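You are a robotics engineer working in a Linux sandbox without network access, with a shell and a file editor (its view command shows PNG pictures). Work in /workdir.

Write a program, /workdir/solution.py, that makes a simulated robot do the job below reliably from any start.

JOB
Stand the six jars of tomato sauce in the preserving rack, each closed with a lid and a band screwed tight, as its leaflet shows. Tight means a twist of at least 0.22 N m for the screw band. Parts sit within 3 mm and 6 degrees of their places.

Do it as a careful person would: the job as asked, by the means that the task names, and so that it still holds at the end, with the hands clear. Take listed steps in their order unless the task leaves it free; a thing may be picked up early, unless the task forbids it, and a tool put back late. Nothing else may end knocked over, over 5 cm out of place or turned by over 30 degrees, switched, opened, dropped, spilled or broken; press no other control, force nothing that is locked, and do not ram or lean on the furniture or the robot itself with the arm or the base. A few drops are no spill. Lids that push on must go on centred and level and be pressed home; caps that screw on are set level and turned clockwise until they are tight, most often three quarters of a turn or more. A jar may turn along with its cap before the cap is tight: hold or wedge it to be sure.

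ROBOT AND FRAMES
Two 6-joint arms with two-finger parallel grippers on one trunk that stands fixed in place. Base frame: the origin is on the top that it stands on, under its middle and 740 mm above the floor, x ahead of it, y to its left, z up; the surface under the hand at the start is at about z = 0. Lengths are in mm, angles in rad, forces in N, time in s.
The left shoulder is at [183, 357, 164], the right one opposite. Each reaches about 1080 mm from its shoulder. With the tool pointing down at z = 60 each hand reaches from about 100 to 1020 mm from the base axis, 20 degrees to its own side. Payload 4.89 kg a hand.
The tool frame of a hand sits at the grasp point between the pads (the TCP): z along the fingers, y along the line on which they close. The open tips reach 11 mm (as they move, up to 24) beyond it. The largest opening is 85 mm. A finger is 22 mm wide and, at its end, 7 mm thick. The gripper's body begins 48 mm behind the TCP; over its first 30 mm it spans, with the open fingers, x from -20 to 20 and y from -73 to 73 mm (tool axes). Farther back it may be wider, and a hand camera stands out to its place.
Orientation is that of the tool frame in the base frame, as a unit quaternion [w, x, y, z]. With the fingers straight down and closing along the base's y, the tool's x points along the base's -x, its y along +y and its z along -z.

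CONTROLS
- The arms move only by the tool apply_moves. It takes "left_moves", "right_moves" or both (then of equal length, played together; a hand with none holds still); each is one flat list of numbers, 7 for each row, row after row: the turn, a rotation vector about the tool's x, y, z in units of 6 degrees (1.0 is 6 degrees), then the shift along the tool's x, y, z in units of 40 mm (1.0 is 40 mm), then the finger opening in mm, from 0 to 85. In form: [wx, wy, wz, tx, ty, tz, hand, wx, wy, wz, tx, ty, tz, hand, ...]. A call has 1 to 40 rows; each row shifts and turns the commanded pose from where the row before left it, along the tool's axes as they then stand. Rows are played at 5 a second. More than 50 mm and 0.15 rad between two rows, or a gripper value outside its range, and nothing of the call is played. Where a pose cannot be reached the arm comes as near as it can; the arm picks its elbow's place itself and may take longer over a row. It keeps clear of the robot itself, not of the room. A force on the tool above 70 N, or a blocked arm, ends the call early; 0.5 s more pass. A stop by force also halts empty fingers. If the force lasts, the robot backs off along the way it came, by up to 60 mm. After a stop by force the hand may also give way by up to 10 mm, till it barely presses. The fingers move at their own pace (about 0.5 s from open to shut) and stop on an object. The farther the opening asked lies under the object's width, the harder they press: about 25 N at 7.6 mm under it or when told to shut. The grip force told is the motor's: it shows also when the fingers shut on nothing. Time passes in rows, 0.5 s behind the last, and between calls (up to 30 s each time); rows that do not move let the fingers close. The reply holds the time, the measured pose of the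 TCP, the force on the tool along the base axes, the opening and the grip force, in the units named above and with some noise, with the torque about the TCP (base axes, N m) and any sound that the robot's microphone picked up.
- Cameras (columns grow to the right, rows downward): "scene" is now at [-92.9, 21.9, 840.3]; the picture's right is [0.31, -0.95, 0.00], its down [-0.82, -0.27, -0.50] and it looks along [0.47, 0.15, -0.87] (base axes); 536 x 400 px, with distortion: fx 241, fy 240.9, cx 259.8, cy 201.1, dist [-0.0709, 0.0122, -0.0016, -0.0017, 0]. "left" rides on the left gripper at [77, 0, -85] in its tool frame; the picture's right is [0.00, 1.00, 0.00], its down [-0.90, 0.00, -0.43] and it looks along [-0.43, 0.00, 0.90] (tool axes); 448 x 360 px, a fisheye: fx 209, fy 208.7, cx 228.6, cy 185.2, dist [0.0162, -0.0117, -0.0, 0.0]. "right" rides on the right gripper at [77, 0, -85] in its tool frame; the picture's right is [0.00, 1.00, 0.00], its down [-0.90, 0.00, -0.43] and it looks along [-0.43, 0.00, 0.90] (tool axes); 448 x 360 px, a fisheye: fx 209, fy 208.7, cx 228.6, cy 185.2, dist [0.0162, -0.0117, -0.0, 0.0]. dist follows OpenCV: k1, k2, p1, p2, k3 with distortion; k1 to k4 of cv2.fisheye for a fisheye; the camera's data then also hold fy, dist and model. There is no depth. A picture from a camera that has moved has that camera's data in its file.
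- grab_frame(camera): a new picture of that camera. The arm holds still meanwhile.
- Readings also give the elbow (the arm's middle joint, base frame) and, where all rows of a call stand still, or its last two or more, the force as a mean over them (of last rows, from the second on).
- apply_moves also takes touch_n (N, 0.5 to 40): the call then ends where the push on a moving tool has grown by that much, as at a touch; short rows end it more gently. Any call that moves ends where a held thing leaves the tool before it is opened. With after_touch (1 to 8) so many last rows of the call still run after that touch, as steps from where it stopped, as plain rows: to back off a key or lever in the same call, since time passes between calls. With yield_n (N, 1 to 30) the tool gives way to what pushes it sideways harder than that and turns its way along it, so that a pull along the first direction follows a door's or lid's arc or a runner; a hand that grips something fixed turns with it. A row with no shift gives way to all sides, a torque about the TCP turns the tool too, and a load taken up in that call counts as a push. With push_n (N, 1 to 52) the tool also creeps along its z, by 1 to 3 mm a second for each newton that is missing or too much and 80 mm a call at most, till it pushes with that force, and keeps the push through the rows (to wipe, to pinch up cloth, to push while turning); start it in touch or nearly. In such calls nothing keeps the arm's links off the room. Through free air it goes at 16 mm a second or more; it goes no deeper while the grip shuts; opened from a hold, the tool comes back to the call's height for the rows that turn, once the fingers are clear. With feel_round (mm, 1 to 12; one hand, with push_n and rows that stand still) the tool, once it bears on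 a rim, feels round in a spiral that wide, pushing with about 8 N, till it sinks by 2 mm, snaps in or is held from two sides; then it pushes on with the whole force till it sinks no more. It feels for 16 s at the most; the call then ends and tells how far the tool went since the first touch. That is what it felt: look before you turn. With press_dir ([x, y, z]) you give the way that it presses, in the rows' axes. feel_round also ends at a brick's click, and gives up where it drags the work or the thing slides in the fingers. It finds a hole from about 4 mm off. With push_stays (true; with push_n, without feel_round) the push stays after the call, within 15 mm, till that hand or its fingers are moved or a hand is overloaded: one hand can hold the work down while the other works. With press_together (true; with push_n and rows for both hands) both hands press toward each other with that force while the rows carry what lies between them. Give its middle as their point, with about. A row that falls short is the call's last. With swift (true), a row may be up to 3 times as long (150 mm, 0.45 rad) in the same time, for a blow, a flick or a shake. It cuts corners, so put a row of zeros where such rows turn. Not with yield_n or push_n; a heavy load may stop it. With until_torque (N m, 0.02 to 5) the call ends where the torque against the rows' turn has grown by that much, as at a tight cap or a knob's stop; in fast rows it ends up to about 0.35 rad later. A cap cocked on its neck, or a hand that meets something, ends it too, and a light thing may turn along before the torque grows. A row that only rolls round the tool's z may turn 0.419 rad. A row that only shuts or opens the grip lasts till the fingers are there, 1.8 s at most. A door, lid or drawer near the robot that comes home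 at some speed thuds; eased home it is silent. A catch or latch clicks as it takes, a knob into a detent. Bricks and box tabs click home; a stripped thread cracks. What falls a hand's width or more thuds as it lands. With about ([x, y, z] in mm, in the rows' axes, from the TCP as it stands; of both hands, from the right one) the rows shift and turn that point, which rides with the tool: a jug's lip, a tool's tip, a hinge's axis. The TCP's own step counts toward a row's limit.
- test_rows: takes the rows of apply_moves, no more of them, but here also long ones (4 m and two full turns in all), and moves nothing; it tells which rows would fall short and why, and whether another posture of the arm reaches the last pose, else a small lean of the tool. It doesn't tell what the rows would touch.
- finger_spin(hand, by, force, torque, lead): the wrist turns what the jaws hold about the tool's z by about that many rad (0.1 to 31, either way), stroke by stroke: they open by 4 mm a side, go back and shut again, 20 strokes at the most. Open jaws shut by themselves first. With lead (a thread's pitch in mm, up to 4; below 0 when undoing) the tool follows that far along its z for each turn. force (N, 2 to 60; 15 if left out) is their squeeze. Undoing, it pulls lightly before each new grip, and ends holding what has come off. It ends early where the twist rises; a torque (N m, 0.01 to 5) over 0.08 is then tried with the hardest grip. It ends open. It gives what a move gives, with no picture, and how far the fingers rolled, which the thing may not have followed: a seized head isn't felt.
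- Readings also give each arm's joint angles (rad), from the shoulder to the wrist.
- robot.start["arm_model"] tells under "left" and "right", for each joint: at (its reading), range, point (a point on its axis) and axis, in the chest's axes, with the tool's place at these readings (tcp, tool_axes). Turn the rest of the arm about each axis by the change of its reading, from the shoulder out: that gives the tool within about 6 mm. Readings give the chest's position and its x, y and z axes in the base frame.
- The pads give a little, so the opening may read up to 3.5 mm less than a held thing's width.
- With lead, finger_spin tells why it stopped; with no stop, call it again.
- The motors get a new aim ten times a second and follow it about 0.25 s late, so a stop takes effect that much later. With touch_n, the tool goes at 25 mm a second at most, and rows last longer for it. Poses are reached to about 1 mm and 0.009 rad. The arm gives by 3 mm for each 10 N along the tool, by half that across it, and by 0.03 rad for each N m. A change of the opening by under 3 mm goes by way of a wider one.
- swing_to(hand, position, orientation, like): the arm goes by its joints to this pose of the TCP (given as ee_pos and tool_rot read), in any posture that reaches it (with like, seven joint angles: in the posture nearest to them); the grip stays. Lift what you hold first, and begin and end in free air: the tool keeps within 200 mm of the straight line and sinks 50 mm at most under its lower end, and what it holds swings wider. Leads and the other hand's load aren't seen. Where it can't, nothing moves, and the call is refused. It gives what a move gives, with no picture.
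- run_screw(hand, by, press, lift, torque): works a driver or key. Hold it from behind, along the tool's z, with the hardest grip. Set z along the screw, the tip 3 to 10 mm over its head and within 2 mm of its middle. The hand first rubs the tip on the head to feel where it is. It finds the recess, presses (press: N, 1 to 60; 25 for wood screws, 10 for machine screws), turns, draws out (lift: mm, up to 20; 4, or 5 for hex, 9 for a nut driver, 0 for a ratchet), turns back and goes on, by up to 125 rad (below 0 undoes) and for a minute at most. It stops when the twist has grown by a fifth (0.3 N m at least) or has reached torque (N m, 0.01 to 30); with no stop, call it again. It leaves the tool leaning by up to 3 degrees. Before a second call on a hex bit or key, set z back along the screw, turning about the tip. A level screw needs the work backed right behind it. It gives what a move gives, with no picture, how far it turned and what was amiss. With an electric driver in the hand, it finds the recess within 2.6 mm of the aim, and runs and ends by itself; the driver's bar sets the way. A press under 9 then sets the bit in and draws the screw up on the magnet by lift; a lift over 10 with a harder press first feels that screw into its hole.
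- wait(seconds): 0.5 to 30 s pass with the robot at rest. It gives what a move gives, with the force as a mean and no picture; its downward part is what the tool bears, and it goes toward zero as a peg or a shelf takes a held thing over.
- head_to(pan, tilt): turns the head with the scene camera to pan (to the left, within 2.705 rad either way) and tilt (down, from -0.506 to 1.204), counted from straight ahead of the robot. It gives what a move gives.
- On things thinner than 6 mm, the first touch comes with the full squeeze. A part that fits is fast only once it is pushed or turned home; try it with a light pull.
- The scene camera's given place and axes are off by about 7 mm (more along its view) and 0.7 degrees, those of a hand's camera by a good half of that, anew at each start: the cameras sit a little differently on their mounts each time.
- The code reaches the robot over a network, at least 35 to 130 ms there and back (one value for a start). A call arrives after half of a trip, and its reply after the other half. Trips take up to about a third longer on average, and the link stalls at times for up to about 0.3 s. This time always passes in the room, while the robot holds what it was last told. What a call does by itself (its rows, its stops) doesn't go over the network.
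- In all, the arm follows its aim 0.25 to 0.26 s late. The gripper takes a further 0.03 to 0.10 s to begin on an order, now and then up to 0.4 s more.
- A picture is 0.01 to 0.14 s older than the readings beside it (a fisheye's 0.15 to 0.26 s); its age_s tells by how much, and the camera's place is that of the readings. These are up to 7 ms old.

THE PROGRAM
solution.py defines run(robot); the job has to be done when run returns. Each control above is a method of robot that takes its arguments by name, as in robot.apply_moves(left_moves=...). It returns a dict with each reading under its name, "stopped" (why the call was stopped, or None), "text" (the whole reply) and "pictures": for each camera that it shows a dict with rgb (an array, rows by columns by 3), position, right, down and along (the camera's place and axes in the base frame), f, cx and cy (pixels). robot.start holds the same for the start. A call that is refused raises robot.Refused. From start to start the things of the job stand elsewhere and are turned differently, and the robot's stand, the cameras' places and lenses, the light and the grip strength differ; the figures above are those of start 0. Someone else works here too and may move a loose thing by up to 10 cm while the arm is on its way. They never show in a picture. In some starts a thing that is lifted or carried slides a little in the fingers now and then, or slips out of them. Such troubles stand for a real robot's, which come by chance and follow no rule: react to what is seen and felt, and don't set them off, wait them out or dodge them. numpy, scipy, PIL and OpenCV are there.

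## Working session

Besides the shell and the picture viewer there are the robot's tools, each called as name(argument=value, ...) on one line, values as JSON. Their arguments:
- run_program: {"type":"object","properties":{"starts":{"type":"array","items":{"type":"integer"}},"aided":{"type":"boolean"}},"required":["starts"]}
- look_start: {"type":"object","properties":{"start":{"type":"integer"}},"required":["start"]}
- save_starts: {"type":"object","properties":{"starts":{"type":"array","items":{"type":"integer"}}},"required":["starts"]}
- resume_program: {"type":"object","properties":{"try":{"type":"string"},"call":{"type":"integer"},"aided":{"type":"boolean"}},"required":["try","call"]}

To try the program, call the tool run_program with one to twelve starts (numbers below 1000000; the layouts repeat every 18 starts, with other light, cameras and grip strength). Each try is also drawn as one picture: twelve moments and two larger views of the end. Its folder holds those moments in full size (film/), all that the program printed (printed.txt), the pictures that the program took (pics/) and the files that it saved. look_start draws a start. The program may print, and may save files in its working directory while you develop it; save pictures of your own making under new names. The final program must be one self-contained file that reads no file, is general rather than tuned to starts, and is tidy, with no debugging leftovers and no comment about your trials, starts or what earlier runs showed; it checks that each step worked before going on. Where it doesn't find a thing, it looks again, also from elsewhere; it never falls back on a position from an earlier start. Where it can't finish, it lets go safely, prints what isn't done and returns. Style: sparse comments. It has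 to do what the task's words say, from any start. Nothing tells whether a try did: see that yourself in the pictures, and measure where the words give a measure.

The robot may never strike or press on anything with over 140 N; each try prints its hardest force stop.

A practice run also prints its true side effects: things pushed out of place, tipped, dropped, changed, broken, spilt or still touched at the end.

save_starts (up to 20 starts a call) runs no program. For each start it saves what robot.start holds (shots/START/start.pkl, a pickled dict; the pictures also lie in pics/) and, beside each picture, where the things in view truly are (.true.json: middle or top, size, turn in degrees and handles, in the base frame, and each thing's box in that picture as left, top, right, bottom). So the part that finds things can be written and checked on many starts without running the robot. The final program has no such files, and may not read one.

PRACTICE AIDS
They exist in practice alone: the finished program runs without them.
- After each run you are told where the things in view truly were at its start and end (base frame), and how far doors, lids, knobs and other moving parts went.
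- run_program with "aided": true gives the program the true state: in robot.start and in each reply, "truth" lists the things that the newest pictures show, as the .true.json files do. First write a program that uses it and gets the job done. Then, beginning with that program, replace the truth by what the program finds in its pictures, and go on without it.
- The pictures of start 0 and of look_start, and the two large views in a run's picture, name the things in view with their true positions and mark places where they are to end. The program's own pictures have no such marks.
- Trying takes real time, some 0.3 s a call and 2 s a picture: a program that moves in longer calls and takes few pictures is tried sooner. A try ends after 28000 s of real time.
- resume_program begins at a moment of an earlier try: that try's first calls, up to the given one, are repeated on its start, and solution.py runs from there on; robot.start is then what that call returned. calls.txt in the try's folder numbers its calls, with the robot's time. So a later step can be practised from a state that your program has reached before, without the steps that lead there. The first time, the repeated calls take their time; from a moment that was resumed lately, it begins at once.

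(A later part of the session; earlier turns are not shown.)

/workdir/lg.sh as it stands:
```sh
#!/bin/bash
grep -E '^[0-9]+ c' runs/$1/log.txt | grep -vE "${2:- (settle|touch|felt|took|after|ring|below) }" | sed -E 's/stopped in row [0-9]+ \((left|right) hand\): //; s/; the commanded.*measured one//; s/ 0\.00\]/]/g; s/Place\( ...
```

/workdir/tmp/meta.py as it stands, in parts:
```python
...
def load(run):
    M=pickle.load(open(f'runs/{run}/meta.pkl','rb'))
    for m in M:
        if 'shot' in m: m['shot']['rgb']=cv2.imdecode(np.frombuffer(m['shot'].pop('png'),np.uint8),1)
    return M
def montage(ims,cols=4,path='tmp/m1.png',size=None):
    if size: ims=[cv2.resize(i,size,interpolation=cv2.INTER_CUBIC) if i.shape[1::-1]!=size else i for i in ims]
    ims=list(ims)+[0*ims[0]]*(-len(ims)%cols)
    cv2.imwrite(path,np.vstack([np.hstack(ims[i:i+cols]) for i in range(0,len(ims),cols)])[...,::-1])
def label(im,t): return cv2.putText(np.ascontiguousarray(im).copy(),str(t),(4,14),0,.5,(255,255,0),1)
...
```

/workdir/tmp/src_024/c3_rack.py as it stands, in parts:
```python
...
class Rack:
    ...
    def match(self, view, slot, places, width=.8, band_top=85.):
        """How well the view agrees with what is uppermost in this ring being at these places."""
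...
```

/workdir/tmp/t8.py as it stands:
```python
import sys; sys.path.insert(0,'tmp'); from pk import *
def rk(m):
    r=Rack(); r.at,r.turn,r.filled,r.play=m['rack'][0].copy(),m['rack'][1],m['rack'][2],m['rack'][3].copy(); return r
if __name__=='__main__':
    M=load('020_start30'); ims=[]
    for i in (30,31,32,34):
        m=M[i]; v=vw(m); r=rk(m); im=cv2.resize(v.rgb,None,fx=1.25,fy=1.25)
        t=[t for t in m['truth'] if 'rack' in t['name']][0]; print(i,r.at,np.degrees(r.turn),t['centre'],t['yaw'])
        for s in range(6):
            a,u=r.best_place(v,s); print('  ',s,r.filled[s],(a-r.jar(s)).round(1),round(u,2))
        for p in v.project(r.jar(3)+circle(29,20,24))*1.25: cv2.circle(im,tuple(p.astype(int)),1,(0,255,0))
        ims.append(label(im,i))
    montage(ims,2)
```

```bash
cd /workdir && for s in 55 59 56 61; do echo "== $s"; grep -E '^[0-9]+ c' runs/027_start$s/log.txt | grep -vE ' (settle|twist) ' | grep -B5 -A1 -E 'TROUBLE|70 N|over the limit|exceed' | sed -E 's/; the commanded.*//; s/ 0\.00\]/]/g' | cut -c1-170 | head -34; done
```

```text
== 55
379 c285 p32 lid pressed 0.7
381 c286 p32 transfer left 0 4.06 [281.19 3.74 30.50 -0.79] Place(at=array([194.84, 145.03,   0.  ]), slot=5)
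384 c290 p33 pick lid [281.19 3.74] [-0.20 1.20] 0.763 [-0.01 -0.06]
389 c295 p34 last lid [0.20 -0.20] 0.809 [0.19 -0.26]
395 c301 p34 took 29.6 0.1 [0.30 -1.00 0.30] [0.40 -0.00 30.00]
398 c303 p34 TROUBLE the fingers have missed a lid
401 c305 p34 no room left [540.00 600.00 340.00 -1.00 0.30] [-99.00]
--
772 c582 p65 ran 6.68 [196.60 146.40 109.40] [-1.70 2.50 9.50] [0.02 0.06]
779 c587 p66 measure 0.0991 0.491 [1.20 0.70]
779 c587 p66 band seen 5 ([1.20 0.70] [1.48 -0.51])
784 c591 p66 touch stopped in row 4 (left hand): the force on the tool changed by as much as was asked
784 c591 p66 band top 85.9 5.8 [0.42 1.11]
788 c594 p66 STOPPED stopped in row 5 (left hand): the force on the tool passed its limit at 70 N (the readings are from after the stop)
794 c600 p67 measure 0.063 0.51 [-0.70 -0.50]
== 59
128 c104 p15 seat 3 [314.21 473.09 66.00 3.21] [259.28 513.16 96.00 3.21] ([0.90 -0.70] [0.68 -0.64])
135 c109 p15 touch stopped in row 9 (left hand): the force on the tool changed by as much as was asked
135 c109 p15 lowered 0.402 [-0.44 0.56 0.40]
138 c111 p15 transfer left 0 4.41 [544.68 741.77 62.00 1.31] Place(at=array([438.25, 412.33,   0.  ]), slot=0)
143 c115 p16 pick jar [544.68 741.77 -0.00] [-7.50 0.50] 0.0181 None
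143 c115 p16 TROUBLE a jar is no longer where it was
172 c137 p21 no room right [540.00 140.00 340.00 1.00 0.30] [-99.00]
--
776 c576 p65 ran 6.84 [315.40 472.50 109.20] [-0.70 0.50 5.20] [0.02 0.03 0.03]
784 c581 p66 measure 0.0499 0.536 [1.20 0.90]
784 c581 p66 band seen 3 ([1.20 0.90] [1.47 -0.36])
789 c586 p66 touch stopped in row 4 (left hand): the force on the tool changed by as much as was asked
789 c586 p66 band top 85.7 5.8 [0.83 0.06]
802 c593 p66 STOPPED stopped in row 5 (left hand): the force on the tool passed its limit at 70 N (the readings are from after the stop)
802 c594 p66 STOPPED stopped in row 1 (left hand): the held thing left the tool
== 56
228 c188 p25 transfer right 0 3.71 [474.14 -141.60 30.50 0.26] Place(at=array([376.39, -34.16,   0.  ]), slot=0)
232 c192 p26 pick lid [474.14 -141.60] [0.70 0.20] 0.753 [0.84 0.60]
236 c197 p27 last lid [0.00 0.20] 0.824 [0.84 0.80]
242 c202 p27 took 42.1 38.9 [1.00 -0.40 0.70] [-0.17 -0.00 31.50]
246 c206 p27 STOPPED stopped in row 1 (right hand): the held thing left the tool
246 c206 p27 TROUBLE the right arm was stopped: stopped in row 1 (right hand): the held thing left the tool
292 c244 p36 locate 1.09 0.672 4.56 (0.251 0.237 0.255 0.396 0.291 0.332)
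--
509 c429 p56 touch stopped in row 4 (right hand): the force on the tool changed by as much as was asked
511 c430 p56 touch stopped in row 4 (right hand): the force on the tool changed by as much as was asked
528 c431 p56 felt None ((2 -4.2 0.2))
529 c432 p56 touch stopped in row 2 (right hand): the force on the tool changed by as much as was asked
529 c432 p56 lowered 4.51 [1.39 -3.91 4.51]
529 c432 p56 TROUBLE the lid does not go into its place
536 c436 p56 touch stopped in row 12 (right hand): the force on the tool changed by as much as was asked
== 61
302 c235 p30 last lid [0.70 -0.20] 0.756 [1.30 0.77]
308 c241 p30 took 41.9 29.2 [0.70 -0.10 -0.50] [1.01 -0.00 30.11]
315 c246 p31 measure 0.0275 0.563 [0.40 -2.10]
315 c246 p31 seat 4 [251.77 100.84 98.50 -2.47] [198.55 58.51 118.50 -2.47] ([0.44 -2.09] [1.21 -0.25])
317 c248 p31 STOPPED stopped in row 6 (left hand): the held thing left the tool
317 c248 p31 TROUBLE the left arm was stopped: stopped in row 6 (left hand): the held thing left the tool
362 c283 p39 locate 2.16 0.625 4.31 (0.231 0.227 0.199 0.337 0.303 0.416)
--
556 c432 p54 touch stopped in row 4 (left hand): the force on the tool changed by as much as was asked
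557 c433 p54 touch stopped in row 4 (left hand): the force on the tool changed by as much as was asked
574 c434 p54 felt None ((-2.6 4.7 2.1))
575 c435 p54 touch stopped in row 3 (left hand): the force on the tool changed by as much as was asked
575 c435 p54 lowered 5.01 [-1.97 3.24 5.01]
575 c435 p54 TROUBLE the lid does not go into its place
586 c439 p54 touch stopped in row 12 (left hand): the force on the tool changed by as much as was asked
```

```bash
cd /workdir && for s in 62 64 65; do echo "== $s"; grep -E '^[0-9]+ c' runs/027_start$s/log.txt | grep -vE ' (settle|twist) ' | grep -B5 -A2 -E 'TROUBLE' | sed -E 's/; the commanded.*//; s/ 0\.00\]/]/g' | cut -c1-170 | head -34; done; grep -h STOPPED runs/027_*/log.txt | sed -E 's/^[0-9]+ c[0-9]+ p[0-9]+ //; s/row [0-9]+//' | cut -c1-120 | sort | uniq -c
```

```text
== 62
445 c333 p37 transfer right 0 6.19 [616.98 -157.65 30.50 0.79] Place(at=array([233.21, 237.61,   0.  ]), slot=1)
451 c337 p38 pick lid [616.98 -157.65] [-0.20 0.50] 0.683 [-0.22 -0.15]
455 c342 p39 last lid [-0.20 0.00] 0.805 [-0.42 -0.15]
460 c346 p39 took 42.3 35.8 [-0.30 0.90 0.20] [0.34 -0.00 31.00]
467 c349 p39 STOPPED stopped in row 24 (right hand): the held thing left the tool
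467 c349 p39 TROUBLE the right arm was stopped: stopped in row 24 (right hand): the held thing left the tool
519 c388 p48 locate 0.485 0.656 2.53 (0.237 0.274 0.197 0.166 0.212 0.146)
519 c388 p48 survey 9 740.0 790.0 [225.29 170.36] 24 (0 2 6) [-0.00 0.01 -0.00 4.36 -0.03 -3.63] [-0.01 0.00 -0.00 1.13 -0.55 10.75]
--
562 c422 p52 pick lid [178.76 -202.52] [0.70 0.20] 0.79 [1.46 -0.32]
567 c427 p53 last lid [0.00 0.00] 0.618 [1.46 -0.32]
572 c431 p53 took 43 36.1 [0.10 0.10 0.40] [5.08 0.00 29.82]
583 c436 p54 measure 0.00964 0.215 [1.40 2.10]
583 c436 p54 seat 2 [177.96 205.76 96.61 2.51 -0.45] [195.28 271.52 116.61 2.51 -0.45] False
617 c457 p59 TROUBLE the rack is not to be seen
627 c461 p59 touch stopped in row 12 (right hand): the force on the tool changed by as much as was asked
680 c501 p68 locate 2.38 0.656 2.45 (0.239 0.246 0.206 0.162 0.208 0.147)
--
690 c507 p69 pick lid [310.36 29.90] [0.00 0.20] 0.743 [0.36 0.10]
696 c512 p70 last lid [0.00 -0.70] 0.778 [0.36 -0.60]
702 c518 p70 took 42 36 [0.60 0.10 0.30] [-0.10 -0.00 31.00]
710 c521 p70 STOPPED stopped in row 29 (left hand): the held thing left the tool
710 c521 p70 SOUND thud
710 c521 p70 TROUBLE the left arm was stopped: stopped in row 29 (left hand): the held thing left the tool
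754 c554 p78 locate 1.6 0.625 2.51 (0.224 0.21 0.161 0.183 0.15 0.187)
754 c554 p78 survey 8 740.0 790.0 [225.41 169.89] 23.5 (0 1 6) [-0.00 0.01 -0.00 4.33 -0.17 -3.77] [-0.01 0.00 -0.00 0.98 -0.18 10.90]
== 64
437 c356 p41 pick lid [151.02 -309.45] [-0.20 -1.20] 0.668 [-0.18 -1.65]
442 c361 p42 last lid [0.30 0.30] 0.638 [0.12 -1.35]
447 c365 p42 took 42.2 23.5 [0.70 -0.40 -1.20] [4.97 -0.00 30.01]
456 c370 p43 measure 0.0551 0.164 [5.10 -1.40]
456 c370 p43 seat 2 [272.85 86.41 96.61 0.66 -0.45] [253.25 151.52 116.61 0.66 -0.45] False
488 c391 p48 TROUBLE the rack is not to be seen
498 c395 p48 touch stopped in row 11 (right hand): the force on the tool changed by as much as was asked
548 c436 p57 locate 2.02 0.672 2.94 (0.219 0.187 0.328 0.188 0.211 0.205)
== 65
472 c374 p43 pick lid [210.47 -319.49] [-0.20 -0.90] 0.76 [0.27 -1.39]
477 c379 p44 last lid [-0.50 -0.90] 0.615 [-0.23 -2.29]
483 c384 p44 took 42.8 42.1 [-0.40 0.50 -0.30] [5.21 -0.00 29.04]
490 c389 p45 measure 0.0442 0.123 [-2.80 5.40]
490 c389 p45 seat 3 [331.62 102.42 96.61 -1.81 -0.45] [264.24 93.26 116.61 -1.81 -0.45] False
524 c410 p50 TROUBLE the rack is not to be seen
535 c414 p50 touch stopped in row 13 (left hand): the force on the tool changed by as much as was asked
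583 c451 p58 locate 2.05 0.672 2.36 (0.128 0.0873 0.125 0.171 0.14 0.154)
      3 STOPPED stopped in  (left hand): it sank and bears again, or is held from two sides; the commanded pose is now the measu
      2 STOPPED stopped in  (left hand): the force on the tool passed its limit at 70 N (the readings are from after the stop); 
     30 STOPPED stopped in  (left hand): the held thing left the tool; the commanded pose is now the measured one
      2 STOPPED stopped in  (right hand): it sank and bears again, or is held from two sides; the commanded pose is now the meas
     25 STOPPED stopped in  (right hand): the held thing left the tool; the commanded pose is now the measured one
```

```bash
cd /workdir && cat > tmp/v3.py <<'E'
import sys; sys.path.insert(0,'tmp')
from t8 import *
ims=[]
for s,idx in ((62,(54,55,56,57)),(64,(43,44,45,46)),(65,(45,46,47,48))):
    M=load('027_start%d'%s)
    ims+=[label(M[i]['shot']['rgb'],f'{s} {i}') for i in idx]
montage(ims,4,size=(360,290))
E
python3 tmp/v3.py; for s in 62 64 65; do grep -E '^[0-9]+ c' runs/027_start$s/log.txt | grep -B14 'rack is not' | grep -E 'locate|no ro' | cut -c1-150; done
```

```text
(no output)
```

View /workdir/tmp/m1.png

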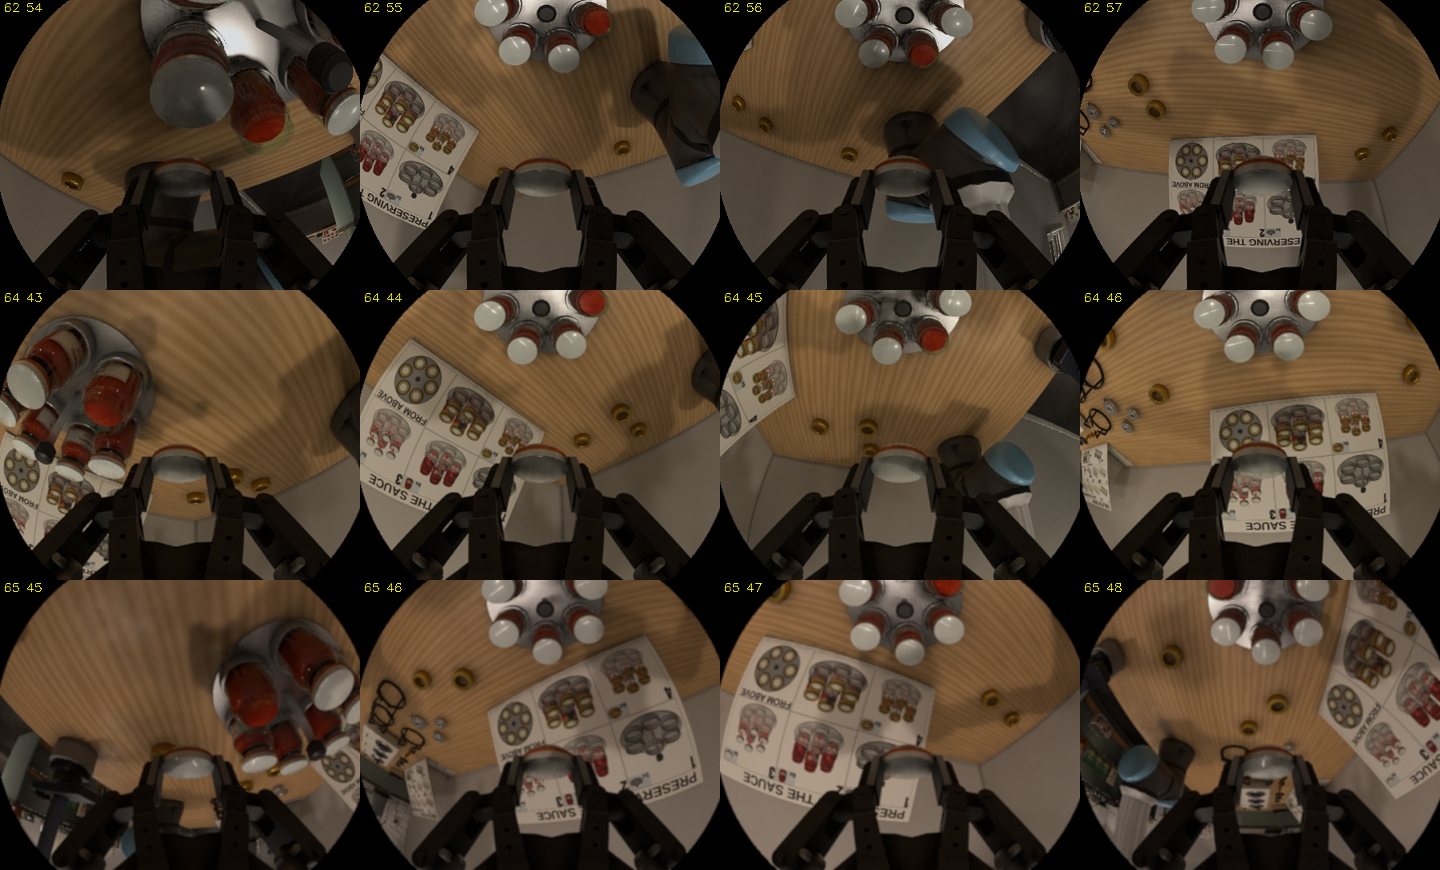

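```bash
cd /workdir && cat > tmp/v3.py <<'E'
import sys; sys.path.insert(0,'tmp')
from t8 import *
ims=[]
for s,idx in ((56,(54,55,56)),(61,(52,53,54)),(55,(33,34))):
    M=load('027_start%d'%s)
    ims+=[label(M[i]['shot']['rgb'][30:290,84:384],f'{s} {i}') for i in idx]
    for i in idx[-1:]+(idx[-1]+3,): print(s,i,[(t['centre'],t.get('tilt')) for t in M[i]['truth'] if 'lid' in t['name']])
montage(ims,4,size=(360,312))
E
python3 tmp/v3.py; for s in 56 61; do grep -E '^[0-9]+ c' runs/027_start$s/log.txt | grep -B14 -A22 'lid does not go' | grep -vE ' (no room|locate|measure) '| sed -E 's/stopped in row.*tool got/T/; s/ 0\.00\]/]/g' | cut -c1-150; echo; done; for s in 55 59; do grep -E '^[0-9]+ c' runs/027_start$s/log.txt | grep -B7 -A14 'passed its limit' | grep -E 'twist|STOP|top' | cut -c1-130; done
```

```text
56 56 [([376.0, -34.0, 76.0], 0), ([263.0, 0.0, 76.0], 0), ([357.0, -100.0, 76.0], 0), ([181.0, -40.0, 90.0], 2), ([288.0, -115.0, 76.0], 0), ([330.0, 16.0, 76.0], 0)]
56 59 [([376.0, -34.0, 76.0], 0), ([263.0, 0.0, 76.0], 0), ([357.0, -100.0, 76.0], 0), ([158.0, -112.0, 8.0], 0), ([288.0, -115.0, 76.0], 0), ([330.0, 16.0, 76.0], 0)]
61 54 [([317.0, 75.0, 76.0], 0), ([293.0, 211.0, 76.0], 0), ([410.0, 230.0, 97.0], 0), ([241.0, 168.0, 76.0], 0), ([253.0, 100.0, 76.0], 0), ([369.0, 118.0, 76.0], 0)]
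61 57 [([317.0, 76.0, 76.0], 0), ([293.0, 211.0, 76.0], 0), ([420.0, 260.0, 8.0], 0), ([241.0, 168.0, 76.0], 0), ([253.0, 100.0, 76.0], 0), ([369.0, 118.0, 76.0], 0)]
55 34 [([252.0, 185.0, 76.0], 0), ([399.0, -145.0, 8.0], 0), ([499.0, 106.0, 8.0], 0), ([281.0, 5.0, 8.0], 0), ([501.0, 246.0, 8.0], 0), ([405.0, 19.0, 8.0], 0)]
55 37 [([252.0, 185.0, 76.0], 0), ([399.0, -145.0, 8.0], 0), ([499.0, 106.0, 8.0], 0), ([239.0, -71.0, 8.0], 0), ([501.0, 246.0, 8.0], 0), ([405.0, 19.0, 8.0], 0)]
491 c415 p54 seat 3 [243.05 -68.39 97.91 1.54 -0.25] [180.57 -41.55 117.91 1.54 -0.25] False
497 c420 p55 rack found [310.61 -47.95] 13
504 c424 p56 seat 3 [243.70 -68.05 97.91 1.54 -0.25] [181.22 -41.22 117.91 1.54 -0.25] False
504 c424 p56 seat 3 [243.70 -68.05 97.91 1.54 -0.25] [181.22 -41.22 117.91 1.54 -0.25] ([2.20 0.70] [3.07 2.35])
508 c428 p56 settle [-0.01 0.89 0.51] [-0.01 -0.01 0.01] [-0.01 -0.01 0.01]
509 c429 p56 touch T [245.80 -67.10 102.70] [-0.50 -0.60 -0.70]
511 c430 p56 touch T [245.70 -67.10 102.30] [-0.40 -0.30 1.10]
528 c431 p56 felt None ((2 -4.2 0.2))
529 c432 p56 touch T [247.30 -71.20 103.00] [-1.70 2.30 2.90]
529 c432 p56 lowered 4.51 [1.39 -3.91 4.51]
529 c432 p56 TROUBLE the lid does not go into its place
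536 c436 p56 touch T [155.00 -113.40 34.40] [0.00 0.70 0.30]
585 c476 p65 survey 9 540.0 790.0 [309.44 -48.62] 13.5 (0 1 6) [0.00 0.00 -0.00 -5.21 1.20 4.34] [-0.01 0.01 0.00 0.09 2.28 5.50]
585 c476 p65 transfer right 0 4.21 [158.04 -111.12 30.50 0.79] Place(at=array([242.83, -64.61,   0.  ]), slot=3)
590 c480 p66 pick lid [158.04 -111.12] [0.20 0.20] 0.756 [0.24 1.08]
594 c485 p67 last lid [-0.40 0.20] 0.784 [-0.16 1.28]
597 c487 p67 settle [0.66 -0.28 0.40] [-0.34 -0.18 -0.60] [-0.34 -0.18 -0.60]
599 c489 p67 took 42.8 38.9 [1.10 -0.10 0.60] [-0.20 -0.00 30.10]
606 c494 p68 seat 3 [242.83 -64.61 98.50 3.38] [176.71 -80.49 118.50 3.38] ([0.50 0.20] [-0.67 0.59])
612 c499 p68 settle [0.97 -0.73 0.40] [-0.73 -0.33 0.10] [-0.43 -0.13 0.10] [-0.43 -0.13 0.10]
613 c500 p68 touch T [243.60 -63.40 98.10] [0.10 -0.40 0.30]
613 c500 p68 lowered 0.000105 [0.07 0.97]
619 c504 p68 touch T [243.20 -63.80 107.30] [0.50 0.60 1.10]
619 c504 p68 lid pressed 0.8
621 c505 p68 transfer right 0 4.75 [464.96 225.56 34.00 0.79] Place(at=array([329.39,  17.26,   0.  ]), slot=1)
627 c509 p69 pick band [464.96 225.56] [0.50 1.20] 0.801 [0.46 0.76]
631 c514 p70 last band [-0.20 -0.20] 0.805 [0.26 0.56]
634 c516 p70 settle [0.24 0.84] [-0.06 -0.06 0.10] [-0.06 -0.06 0.10]
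635 c518 p70 took 51.3 39 [0.10 -0.10 0.20] [0.02 0.00 34.00]
640 c523 p71 seat 1 [329.39 17.26 103.00 1.28] [348.71 82.46 131.00 1.28] ([0.90 0.50] [0.29 1.76])

520 c405 p51 lid pressed 0.8
522 c406 p51 transfer left 0 7.06 [124.51 38.17 29.91 -3.40 -0.25] Place(at=array([357.23, 187.32,   0.  ]), slot=1)
526 c410 p52 pick lid [119.97 39.38] [-0.70 -0.20] 0.721 [-0.73 0.18]
531 c415 p53 last lid [0.00 -0.70] 0.711 [-0.73 -0.52]
533 c417 p53 settle [0.89 -0.77 0.19] [-0.41 0.03 0.29] [-0.41 0.03 0.29]
535 c419 p53 took 42.7 29.7 [-0.20 -0.50 0.20] [3.25 -0.00 30.33]
548 c425 p54 seat 1 [353.60 184.33 97.91 0.69 -0.25] [406.07 227.59 117.91 0.69 -0.25] ([-0.90 -0.30] [-0.67 0.02])
554 c431 p54 settle [0.13 0.44 -0.19] [-0.07 0.54 -0.29] [0.53 -0.76 0.51] [0.23 0.44 0.11]
556 c432 p54 touch T [352.30 184.30 101.80] [0.00 -0.80 -0.90]
557 c433 p54 touch T [353.00 184.60 101.90] [-0.10 0.20 0.90]
574 c434 p54 felt None ((-2.6 4.7 2.1))
575 c435 p54 touch T [351.00 187.50 103.20] [0.90 -0.80 0.10]
575 c435 p54 lowered 5.01 [-1.97 3.24 5.01]
575 c435 p54 TROUBLE the lid does not go into its place
586 c439 p54 touch T [420.00 264.70 33.80] [-1.70 0.40 2.60]
632 c476 p62 survey 8 740.0 790.0 [304.29 142.87] -20.5 (0 1 6) [-0.00 0.00 0.00 -0.18 0.90 -1.36] [0.00 0.00 -0.01 2.37 -1.70 0.92]
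632 c476 p62 transfer right 0 3.91 [420.18 260.34 30.50 1.31] Place(at=array([357.14, 186.44,   0.  ]), slot=1)
638 c480 p63 pick lid [420.18 260.34] [0.00 0.20] 0.789 [0.18 0.54]
643 c485 p64 last lid [-0.50 0.20] 0.815 [-0.32 0.74]
646 c488 p64 settle [0.52 0.76 -1.00] [-0.58 -0.44 1.00] [0.42 -0.04 -0.20] [0.42 -0.04 -0.20]
648 c490 p64 took 42.5 29.5 [-0.50 0.40] [0.06 0.00 30.50]
653 c495 p65 seat 1 [357.14 186.44 98.50 0.69] [409.62 229.70 118.50 0.69] ([-0.90 0.40] [-0.76 0.84])
659 c500 p65 settle [-0.59 0.62 -0.20] [0.91 -0.18 -0.50] [-0.09 -0.38 0.60] [-0.09 -0.38 0.60]
660 c501 p65 touch T [356.00 186.70 98.60] [-0.30 0.00 1.80]
660 c501 p65 lowered 0.0989 [-0.29 -0.18 0.10]
667 c505 p65 touch T [356.00 186.90 107.30] [-1.10 -0.60 1.80]
667 c505 p65 lid pressed 0.801
668 c506 p65 transfer right 0 4.6 [232.37 -48.43 34.00 0.79] Place(at=array([250.53,  99.7 ,   0.  ]), slot=4)
672 c510 p66 pick band [232.37 -48.43] [-0.50 0.50] 0.804 None
676 c515 p67 last band [-0.40 -0.50] 0.809 None
681 c519 p67 settle [0.13 0.83 -0.80] [-0.57 -0.57 0.40] [0.53 -0.07 0.30] [0.53 -0.07 0.30]
683 c521 p67 took 51.1 29.7 [0.20 -0.30 0.90] [0.19 0.00 34.40]
691 c526 p68 seat 4 [250.53 99.70 103.00 3.83] [198.06 56.45 131.00 3.83] ([3.30 0.20] [0.83 -0.10])

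784 c591 p66 touch stopped in row 4 (left hand): the force on the tool changed by as much as was asked; the commanded pose now lie
784 c591 p66 band top 85.9 5.8 [0.42 1.11]
785 c592 p66 twist 18 0 [0.02 0.02 0.01] [-2.90 0.60 18.80] [199.60 148.90 108.90] 29.5
787 c593 p66 twist 35 0 [-0.04 0.22 -0.05] [-2.80 2.40 36.40] [200.00 148.90 108.50] 30.1
788 c594 p66 STOPPED stopped in row 5 (left hand): the force on the tool passed its limit at 70 N (the readings are from after the
788 c594 p66 twist 52 0 [0.06 -0.07 0.00] [-0.70 -0.90 5.70] [200.50 148.30 109.40] 27.4
800 c605 p67 touch stopped in row 3 (left hand): the force on the tool changed by as much as was asked; the commanded pose now lie
800 c605 p67 band top 86.2 5.8 [0.52 0.71]
813 c616 p68 touch stopped in row 4 (left hand): the force on the tool changed by as much as was asked; the commanded pose now lie
813 c616 p68 band top 85.1 5.8 [0.02 0.11]
815 c617 p68 twist 18 0 [0.09 0.03 0.02] [-0.80 1.00 18.80] [197.70 147.60 108.30] 28
816 c618 p68 twist 35 0 [0.17 0.13 -0.01] [-4.70 4.90 37.10] [197.90 147.30 108.10] 29.6
789 c586 p66 band top 85.7 5.8 [0.83 0.06]
791 c587 p66 twist 18 0 [-0.09 0.03 0.00] [-0.70 -1.40 19.30] [318.40 473.30 108.80] 28.9
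793 c588 p66 twist 35 0 [-0.29 -0.01 0.01] [1.20 -4.30 31.10] [319.30 473.20 107.90] 29.8
795 c589 p66 twist 52 0 [-0.30 -0.03 0.02] [-0.70 -6.00 49.90] [319.60 472.90 107.40] 30.9
796 c590 p66 twist 52 0.3 [-0.10 0.23 0.03] [-5.40 -7.10 59.00] [319.50 472.20 107.10] 31.2
798 c591 p66 twist 52 0.3 [-0.24 0.10 0.05] [-3.20 -5.60 49.50] [318.70 471.30 106.80] 31.2
800 c592 p66 twist 52 0.3 [-0.17 0.10 0.11] [-6.10 -3.80 52.90] [317.70 470.80 106.60] 31.8
802 c593 p66 STOPPED stopped in row 5 (left hand): the force on the tool passed its limit at 70 N (the readings are from after the
802 c593 p66 twist 52 0.3 [-0.02 0.03 -0.01] [0.90 0.70 1.70] [317.00 470.40 108.10] 34.9
802 c594 p66 STOPPED stopped in row 1 (left hand): the held thing left the tool; the commanded pose is now the measured one
811 c601 p67 touch stopped in row 4 (left hand): the force on the tool changed by as much as was asked; the commanded pose now lie
811 c601 p67 band top 85.2 5.8 [0.93 0.76]
812 c602 p67 twist 18 0 [-0.04 0.04 0.01] [-1.00 -0.60 18.90] [318.80 475.10 108.40] 28.9
814 c603 p67 twist 35 0 [-0.15 0.03 -0.02] [-1.60 -2.00 33.20] [319.50 475.10 107.50] 30.4
816 c604 p67 twist 52 0 [-0.17 0.02 -0.01] [-3.00 -4.30 52.00] [319.60 475.30 107.30] 30.4
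817 c605 p67 twist 52 0.3 [-0.21 0.14 0.29] [-4.10 -3.00 54.80] [319.30 475.30 107.30] 30.4
819 c606 p67 twist 52 0.3 [-0.21 0.08 0.37] [-3.20 -3.50 51.50] [318.60 474.80 107.30] 30.4
820 c607 p67 twist 52 0.3 [-0.21 0.12 0.30] [-1.80 -3.70 51.70] [318.30 474.40 107.30] 30.4
823 c609 p67 STOPPED stopped in row 2 (left hand): the held thing left the tool; the commanded pose is now the measured one
```

View /workdir/tmp/m1.png

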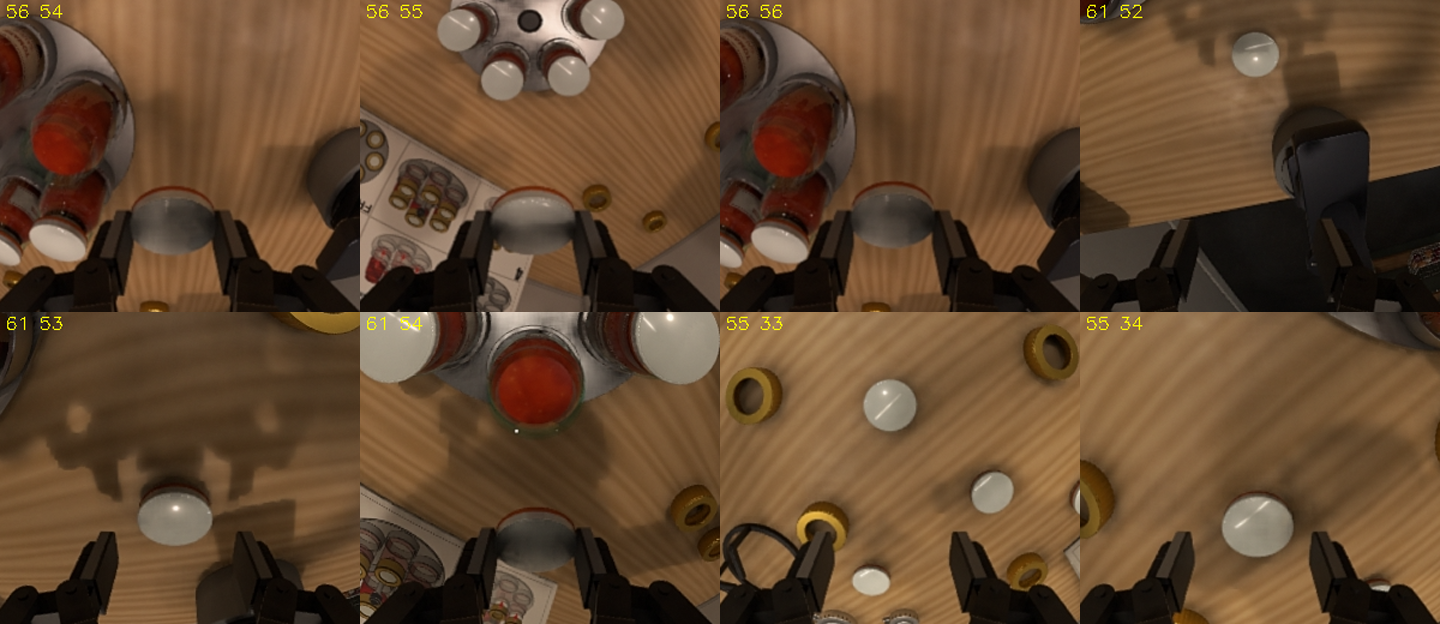

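```bash
cd /workdir && cat > tmp/st.py <<'E'
import glob,re,sys
from collections import Counter
C=Counter()
for f in sorted(glob.glob('runs/*/log.txt')):
    if int(f[5:8])<int(sys.argv[1]): continue
    L=[l for l in open(f) if re.match(r'\d+ c',l)]; kind=None; t0=0; seat=None; held=False
    for i,l in enumerate(L):
        w=l.split(); t=int(w[0])
        if w[3]=='pick': kind=w[4]
        if w[3]=='took': t0=t; C[kind]+=1; seat=None; held=True
        if w[3]=='seat': seat=t
        if w[3]=='TROUBLE' and ('left the tool' in l or 'slipped' in l):
            print('DROP',f[5:-8],kind,'t',t,'after',t-t0,'seat',seat and t-seat,w[1:3],'SOUND' in L[i-1],'slipped' in l)
        if w[3]=='felt':
            print('   felt',f[5:-8],kind,t,L[i-1].split('[')[-2].split()[-1],l[l.index('(('):].strip(),'None' not in l,L[i+2][L[i+2].find('lowered'):].strip())
print(C)
E
python3 tmp/st.py 17
```

```text
   felt 020_start22 jar 115 79.60] ((-1.7 -5.7 0)) False lowered -0.0977 [-1.61 -5.35 -0.10]Traceback (most recent call last):
  File "/workdir/tmp/st.py", line 15, in <module>
    print('   felt',f[5:-8],kind,t,L[i-1].split('[')[-2].split()[-1],l[l.index('(('):].strip(),'None' not in l,L[i+2][L[i+2].find('lowered'):].strip())
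                                   ~~~~~~~~~~~~~~~~~^^^^
IndexError: list index out of range
```

```bash
cd /workdir && sed -i "s/L\[i-1\].split('\[')\[-2\].split()\[-1\]/(re.findall(r'(\\\\S+)\\\\] \\\\[',L[i-1])+['?'])[0]/" tmp/st.py && python3 tmp/st.py 17
```

```text
   felt 020_start22 jar 115 79.60 ((-1.7 -5.7 0)) False lowered -0.0977 [-1.61 -5.35 -0.10]
   felt 020_start22 lid 562 ? ((2 -2.8 -5.9)) True lowered 0.000479 [1.84 -2.25 0.00]
DROP 020_start22 band t 660 after 79 seat 74 ['c502', 'p55'] False False
DROP 020_start22 band t 735 after 154 seat 149 ['c558', 'p65'] False False
DROP 020_start22 band t 832 after 251 seat 246 ['c633', 'p76'] False False
DROP 020_start22 band t 1011 after 430 seat 425 ['c767', 'p91'] False False
DROP 020_start24 band t 592 after 77 seat 72 ['c470', 'p46'] False False
DROP 020_start24 band t 802 after 103 seat 97 ['c624', 'p63'] False False
DROP 020_start24 band t 1282 after 583 seat 577 ['c990', 'p99'] False False
DROP 020_start24 band t 1415 after 716 seat 710 ['c1094', 'p112'] False False
   felt 020_start26 jar 372 79.80 ((-3.1 -5 0)) False lowered 0.701 [-3.30 -3.80 0.70]
DROP 020_start26 band t 856 after 69 seat 63 ['c632', 'p76'] False False
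   felt 020_start28 jar 114 79.10 ((5.2 -1.8 0.1)) False lowered -0.0985 [4.26 -1.06 -0.10]
DROP 020_start28 band t 766 after 303 seat 297 ['c589', 'p53'] False False
DROP 020_start28 band t 962 after 499 seat 493 ['c739', 'p69'] False False
DROP 020_start28 band t 1037 after 574 seat 568 ['c797', 'p79'] False False
DROP 020_start29 band t 746 after 186 seat 181 ['c564', 'p60'] False False
DROP 020_start29 band t 838 after 278 seat 273 ['c633', 'p70'] False False
DROP 020_start29 band t 937 after 377 seat 372 ['c707', 'p81'] False False
DROP 020_start29 band t 1102 after 542 seat 537 ['c832', 'p95'] False False
   felt 020_start30 jar 237 79.50 ((-1.5 -5.5 0.1)) False lowered 0.00242 [-2.04 -4.79 0.00]
   felt 020_start30 lid 503 ? ((-1.5 -5.5 0.1) (2.2 1.6 -6.1)) True lowered -0.0971 [1.86 1.35 -0.10]
   felt 020_start30 lid 611 ? ((-1.5 -5.5 0.1) (1.6 0.6 -6)) True lowered -0.199 [1.96 0.69 -0.20]
DROP 020_start30 band t 829 after 87 seat 78 ['c592', 'p66'] False False
DROP 020_start30 band t 906 after 164 seat 155 ['c649', 'p76'] False False
DROP 020_start30 band t 1364 after 622 seat 613 ['c986', 'p110'] False False
   felt 020_start31 jar 92 79.80 ((-2.9 -4.6 0.1)) False lowered 0.101 [-3.58 -4.90 0.10]
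DROP 020_start31 band t 842 after 349 seat 344 ['c652', 'p58'] False False
DROP 020_start31 band t 1040 after 547 seat 542 ['c804', 'p74'] False False
DROP 020_start31 band t 1115 after 622 seat 617 ['c861', 'p84'] False False
DROP 020_start32 band t 528 after 95 seat 89 ['c427', 'p37'] False False
DROP 020_start32 band t 755 after 117 seat 109 ['c596', 'p55'] False False
DROP 020_start32 band t 852 after 214 seat 206 ['c671', 'p66'] False False
DROP 020_start32 band t 1286 after 299 seat 292 ['c992', 'p99'] False False
DROP 020_start32 band t 1519 after 532 seat 525 ['c1171', 'p117'] False False
DROP 020_start32 band t 2437 after 563 seat 556 ['c1858', 'p180'] False False
DROP 020_start32 band t 2532 after 658 seat 651 ['c1931', 'p191'] False False
   felt 020_start33 lid 269 102.40 ((2.1 -2.8 0.1)) False lowered 3.8 [2.17 -4.34 3.80]
DROP 020_start33 lid t 274 after 33 seat 28 ['c204', 'p21'] False False
   felt 020_start33 lid 417 ? ((2.1 -2.8 0.1) (-0.9 1.8 -5.8)) True lowered 0.3 [-0.33 1.66 0.30]
   felt 020_start33 lid 497 ? ((2.1 -2.8 0.1) (-3.4 0.7 -5.8)) True lowered 0.0994 [-2.11 1.18 0.10]
DROP 020_start33 band t 640 after 84 seat 77 ['c481', 'p46'] False False
   felt 020_start33 band 895 110.80 ((2.1 -2.8 0.1) (-2.8 2.5 -7.2)) False lowered -0.699 [-2.37 3.80 -0.70]
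DROP 020_start33 band t 942 after 78 seat 73 ['c688', 'p67'] False False
DROP 020_start33 band t 1038 after 174 seat 169 ['c760', 'p78'] False False
DROP 020_start33 band t 1116 after 252 seat 247 ['c818', 'p88'] False False
DROP 020_start33 band t 1215 after 351 seat 346 ['c892', 'p99'] False False
   felt 022_start27 jar 83 79.10 ((5.2 -1.9 0.1)) False lowered 0.1 [5.37 -2.41 0.10]
   felt 022_start27 jar 192 ? ((5.2 -1.9 0.1) (0.3 0.5 -12.9)) True lowered 0.3 [0.10 1.30 0.30]
   felt 022_start30 jar 146 80.40 ((4.9 -2.8 0.2)) False lowered 0.000764 [5.11 -3.25 0.00]
   felt 022_start30 jar 264 80.20 ((4.9 -2.8 0.2) (5.8 1.7 0.1)) False lowered -0.198 [6.73 1.60 -0.20]
   felt 024_start37 lid 458 101.70 ((-5 0.7 -3.7)) False lowered -0.202 [-4.11 1.39 -0.20]
DROP 024_start37 band t 577 after 58 seat 52 ['c443', 'p50'] False False
   felt 024_start40 lid 451 ? ((1.2 1.8 -5.9)) True lowered 0.201 [1.26 0.56 0.20]
   felt 024_start41 lid 355 ? ((0.5 3.1 -5.8)) True lowered -0.102 [1.24 3.21 -0.10]
   felt 024_start42 lid 459 ? ((0 0.4 -5.4)) True lowered 0.4 [1.00 0.37 0.40]
   felt 024_start48 lid 398 ? ((-1.7 2.7 -5.6)) True lowered -0.0991 [-1.31 2.71 -0.10]
   felt 027_start55 jar 202 ? ((-0.5 0.5 -13.1)) True lowered -0.00269 [-0.86 -0.42 -0.00]
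   felt 027_start55 lid 372 ? ((3 1.4 -5.6)) True lowered -0.5 [1.34 0.80 -0.50]
   felt 027_start55 lid 464 ? ((3 1.4 -5.6) (0 1 -5.4)) True lowered -0.0899 [0.01 2.75 -0.09]
DROP 027_start56 lid t 246 after 4 seat None ['c206', 'p27'] False False
   felt 027_start56 lid 528 102.30 ((2 -4.2 0.2)) False lowered 4.51 [1.39 -3.91 4.51]
DROP 027_start61 lid t 317 after 9 seat 2 ['c248', 'p31'] False False
   felt 027_start61 lid 574 101.90 ((-2.6 4.7 2.1)) False lowered 5.01 [-1.97 3.24 5.01]
   felt 027_start62 lid 351 ? ((-4 -1.3 -5.9)) True lowered -0.203 [-2.11 -1.81 -0.20]
DROP 027_start62 lid t 467 after 7 seat None ['c349', 'p39'] False False
DROP 027_start62 lid t 710 after 8 seat None ['c521', 'p70'] True False
   felt 027_start64 lid 310 ? ((-2.6 2.4 -5.9)) True lowered 0.00224 [-1.62 1.73 0.00]
Counter({'jar': 175, 'lid': 164, 'band': 137})
```

```bash
cd /workdir && cat > tmp/st2.py <<'E'
import glob,re,sys
from collections import defaultdict
for f in sorted(glob.glob('runs/*/log.txt')):
    if int(f[5:8])<20: continue
    L=[l for l in open(f) if re.match(r'\d+ c',l)]; kind=None; out=[]; n=0
    for i,l in enumerate(L):
        w=l.split(); t=int(w[0])
        if w[3]=='pick': kind=w[4]
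        if w[3]=='took': t0=t; n+=1; force=w[5]
        if w[3]=='lowered' and abs(float(w[4]))>1.5: out.append('%s%d:%.1f'%(kind[0],n,float(w[4])))
        if w[3]=='TROUBLE' and ('left the tool' in l or 'slipped' in l) and kind!='band': out.append('%s%d:DROP(%ds,%sN)'%(kind[0],n,t-t0,force))
    print(f[5:-8],n,*out)
E
python3 tmp/st2.py; grep -l 'left the tool\|slipped' runs/0[01]*/printed.txt | head -20
```

```text
020_start19 2
020_start21 5
020_start22 14
020_start24 15 j6:6.6 b14:2.2
020_start26 16 j4:5.7 b15:4.0 b16:-2.9
020_start27 3
020_start28 13
020_start29 13
020_start30 15 b14:4.5 b15:4.7
020_start31 14 b14:4.9
020_start32 18 b16:4.7 b18:4.6
020_start33 16 l7:3.8 l7:DROP(33s,28.9N) b14:4.7 b15:4.9
021_start21 0
022_start21 5
022_start27 20 j2:5.7 b13:4.9 b14:3.7 b15:4.8 b18:4.9
022_start30 6
022_start33 20 l7:2.5 b13:4.8 b16:4.1 b18:5.0 b20:2.2
024_start37 18 b14:4.5 b18:4.9
024_start39 20 b14:4.0 b15:4.6 b18:-4.7 b20:5.1
024_start40 20 j5:3.6 b14:5.0 b16:5.0 b18:4.8
024_start41 19
024_start42 20 b14:4.8 b20:5.2
024_start48 20 b14:3.2 b16:4.6 b18:4.6 b20:4.7
025_start37 0
026_start37 0
027_start55 21 b21:3.4
027_start56 22 l7:DROP(4s,38.9N) l13:4.5 b15:5.0 b16:4.8 b17:4.7
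027_start59 20 b14:4.7 b15:4.9 b18:4.4
027_start61 21 l8:DROP(9s,29.2N) l13:5.0 b15:4.8 b16:4.9 b17:4.8 b18:2.1 b19:5.1
027_start62 22 j6:2.8 l11:DROP(7s,35.8N) l14:DROP(8s,36N) b17:4.5 b19:4.9 b20:1.9 b22:5.0
027_start64 19 b16:4.4 b19:5.0
027_start65 20 j4:3.7 b15:5.1 b17:5.2 b18:5.0 b20:4.7
027_start67 19 b16:4.5 b17:4.8 b19:4.5
runs/013_start0/printed.txt
runs/013_start10/printed.txt
runs/013_start2/printed.txt
runs/014_start5/printed.txt
runs/014_start7/printed.txt
```

```bash
cd /workdir && for r in 013_start0 013_start10 013_start2 014_start5 014_start7; do echo == $r; cat runs/$r/log.txt runs/$r/printed.txt 2>/dev/null | grep -B3 -m2 'left the tool\|slipped' | cut -c1-150; done; cat runs/02[247]_*/log.txt | grep 'lid pressed' | awk '{printf "%.1f\n",$6}' | sort -n | uniq -c | tr '\n' ';'
```

```text
== 013_start0
90 c75 p12 settle 1 [0.16 0.25 0.30] 0.00173
92 c77 p12 took 51.1 25.3 [-0.20 0.20 1.60] [0.14 -0.00 62.50]
93 c79 p13 held ([-0.11 0.87] 0.516)
97 c82 p13 STOPPED stopped in row 8 (left hand): the held thing left the tool; the commanded pose is now the measured one
97 c82 p13 TROUBLE the left arm was stopped: stopped in row 8 (left hand): the held thing left the tool; the commanded pose is now the measured one
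== 013_start10
809 c631 p87 band top 85.2 0 5.8
818 c637 p87 twist 0.36 [-10.90 -7.80 58.90] [275.00 23.50 107.90]
820 c638 p87 twist 0.34 [-8.40 -5.40 56.70] [275.70 23.10 107.80]
821 c639 p87 STOPPED stopped in row 6 (right hand): the held thing left the tool; the commanded pose is now the measured one
821 c639 p87 TROUBLE the right arm was stopped: stopped in row 6 (right hand): the held thing left the tool; the commanded pose is now the measured on
== 013_start2
690 c548 p78 band top 85.2 0 5.8
699 c554 p78 twist 0.29 [-6.60 -5.60 54.80] [338.70 14.80 106.60]
701 c555 p78 twist 0.3 [-9.00 -6.20 56.40] [338.50 15.30 106.60]
703 c556 p78 STOPPED stopped in row 6 (right hand): the held thing left the tool; the commanded pose is now the measured one
703 c556 p78 TROUBLE the right arm was stopped: stopped in row 6 (right hand): the held thing left the tool; the commanded pose is now the measured on
== 014_start5
304 c233 p30 settle [1.33 -0.06 -0.80] [-0.07 -0.36 0.30] [-0.07 -0.36 0.30]
306 c235 p30 took 42.3 28.8 [-0.30 0.10 -0.50] [0.10 0.00 30.80]
306 c237 p31 held ([-0.23 0.55] 0.859)
311 c240 p31 STOPPED stopped in row 11 (left hand): the held thing left the tool; the commanded pose is now the measured one
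311 c240 p31 TROUBLE the left arm was stopped: stopped in row 11 (left hand): the held thing left the tool; the commanded pose is now the measured one
== 014_start7
550 c426 p50 twist 52 0.2 [0.09 0.20 0.27] [-4.10 -0.20 52.00] [365.60 170.80 107.60] 31.2
552 c427 p50 twist 52 0.2 [0.07 0.16 0.25] [-4.10 -0.70 52.00] [365.20 171.00 107.60] 31.2
554 c428 p50 twist 52 0.2 [0.06 0.03 0.26] [-3.50 1.30 52.90] [364.60 170.60 107.40] 31.5
556 c429 p50 STOPPED stopped in row 5 (left hand): the held thing left the tool; the commanded pose is now the measured one
--
634 c487 p55 twist 52 0.2 [-0.09 0.09 0.26] [0.10 2.50 53.40] [251.20 95.80 107.70] 30.4
636 c488 p55 twist 52 0.2 [-0.16 0.21 0.21] [-1.40 1.30 51.50] [251.50 95.90 107.80] 30.4
637 c489 p55 twist 52 0.2 [-0.16 0.20 0.19] [0.40 -0.10 50.10] [250.90 96.10 107.70] 31.3
638 c490 p55 STOPPED stopped in row 2 (left hand): the held thing left the tool; the commanded pose is now the measured one
      2 0.4;     10 0.5;     31 0.6;     37 0.7;     13 0.8;      3 0.9;
```

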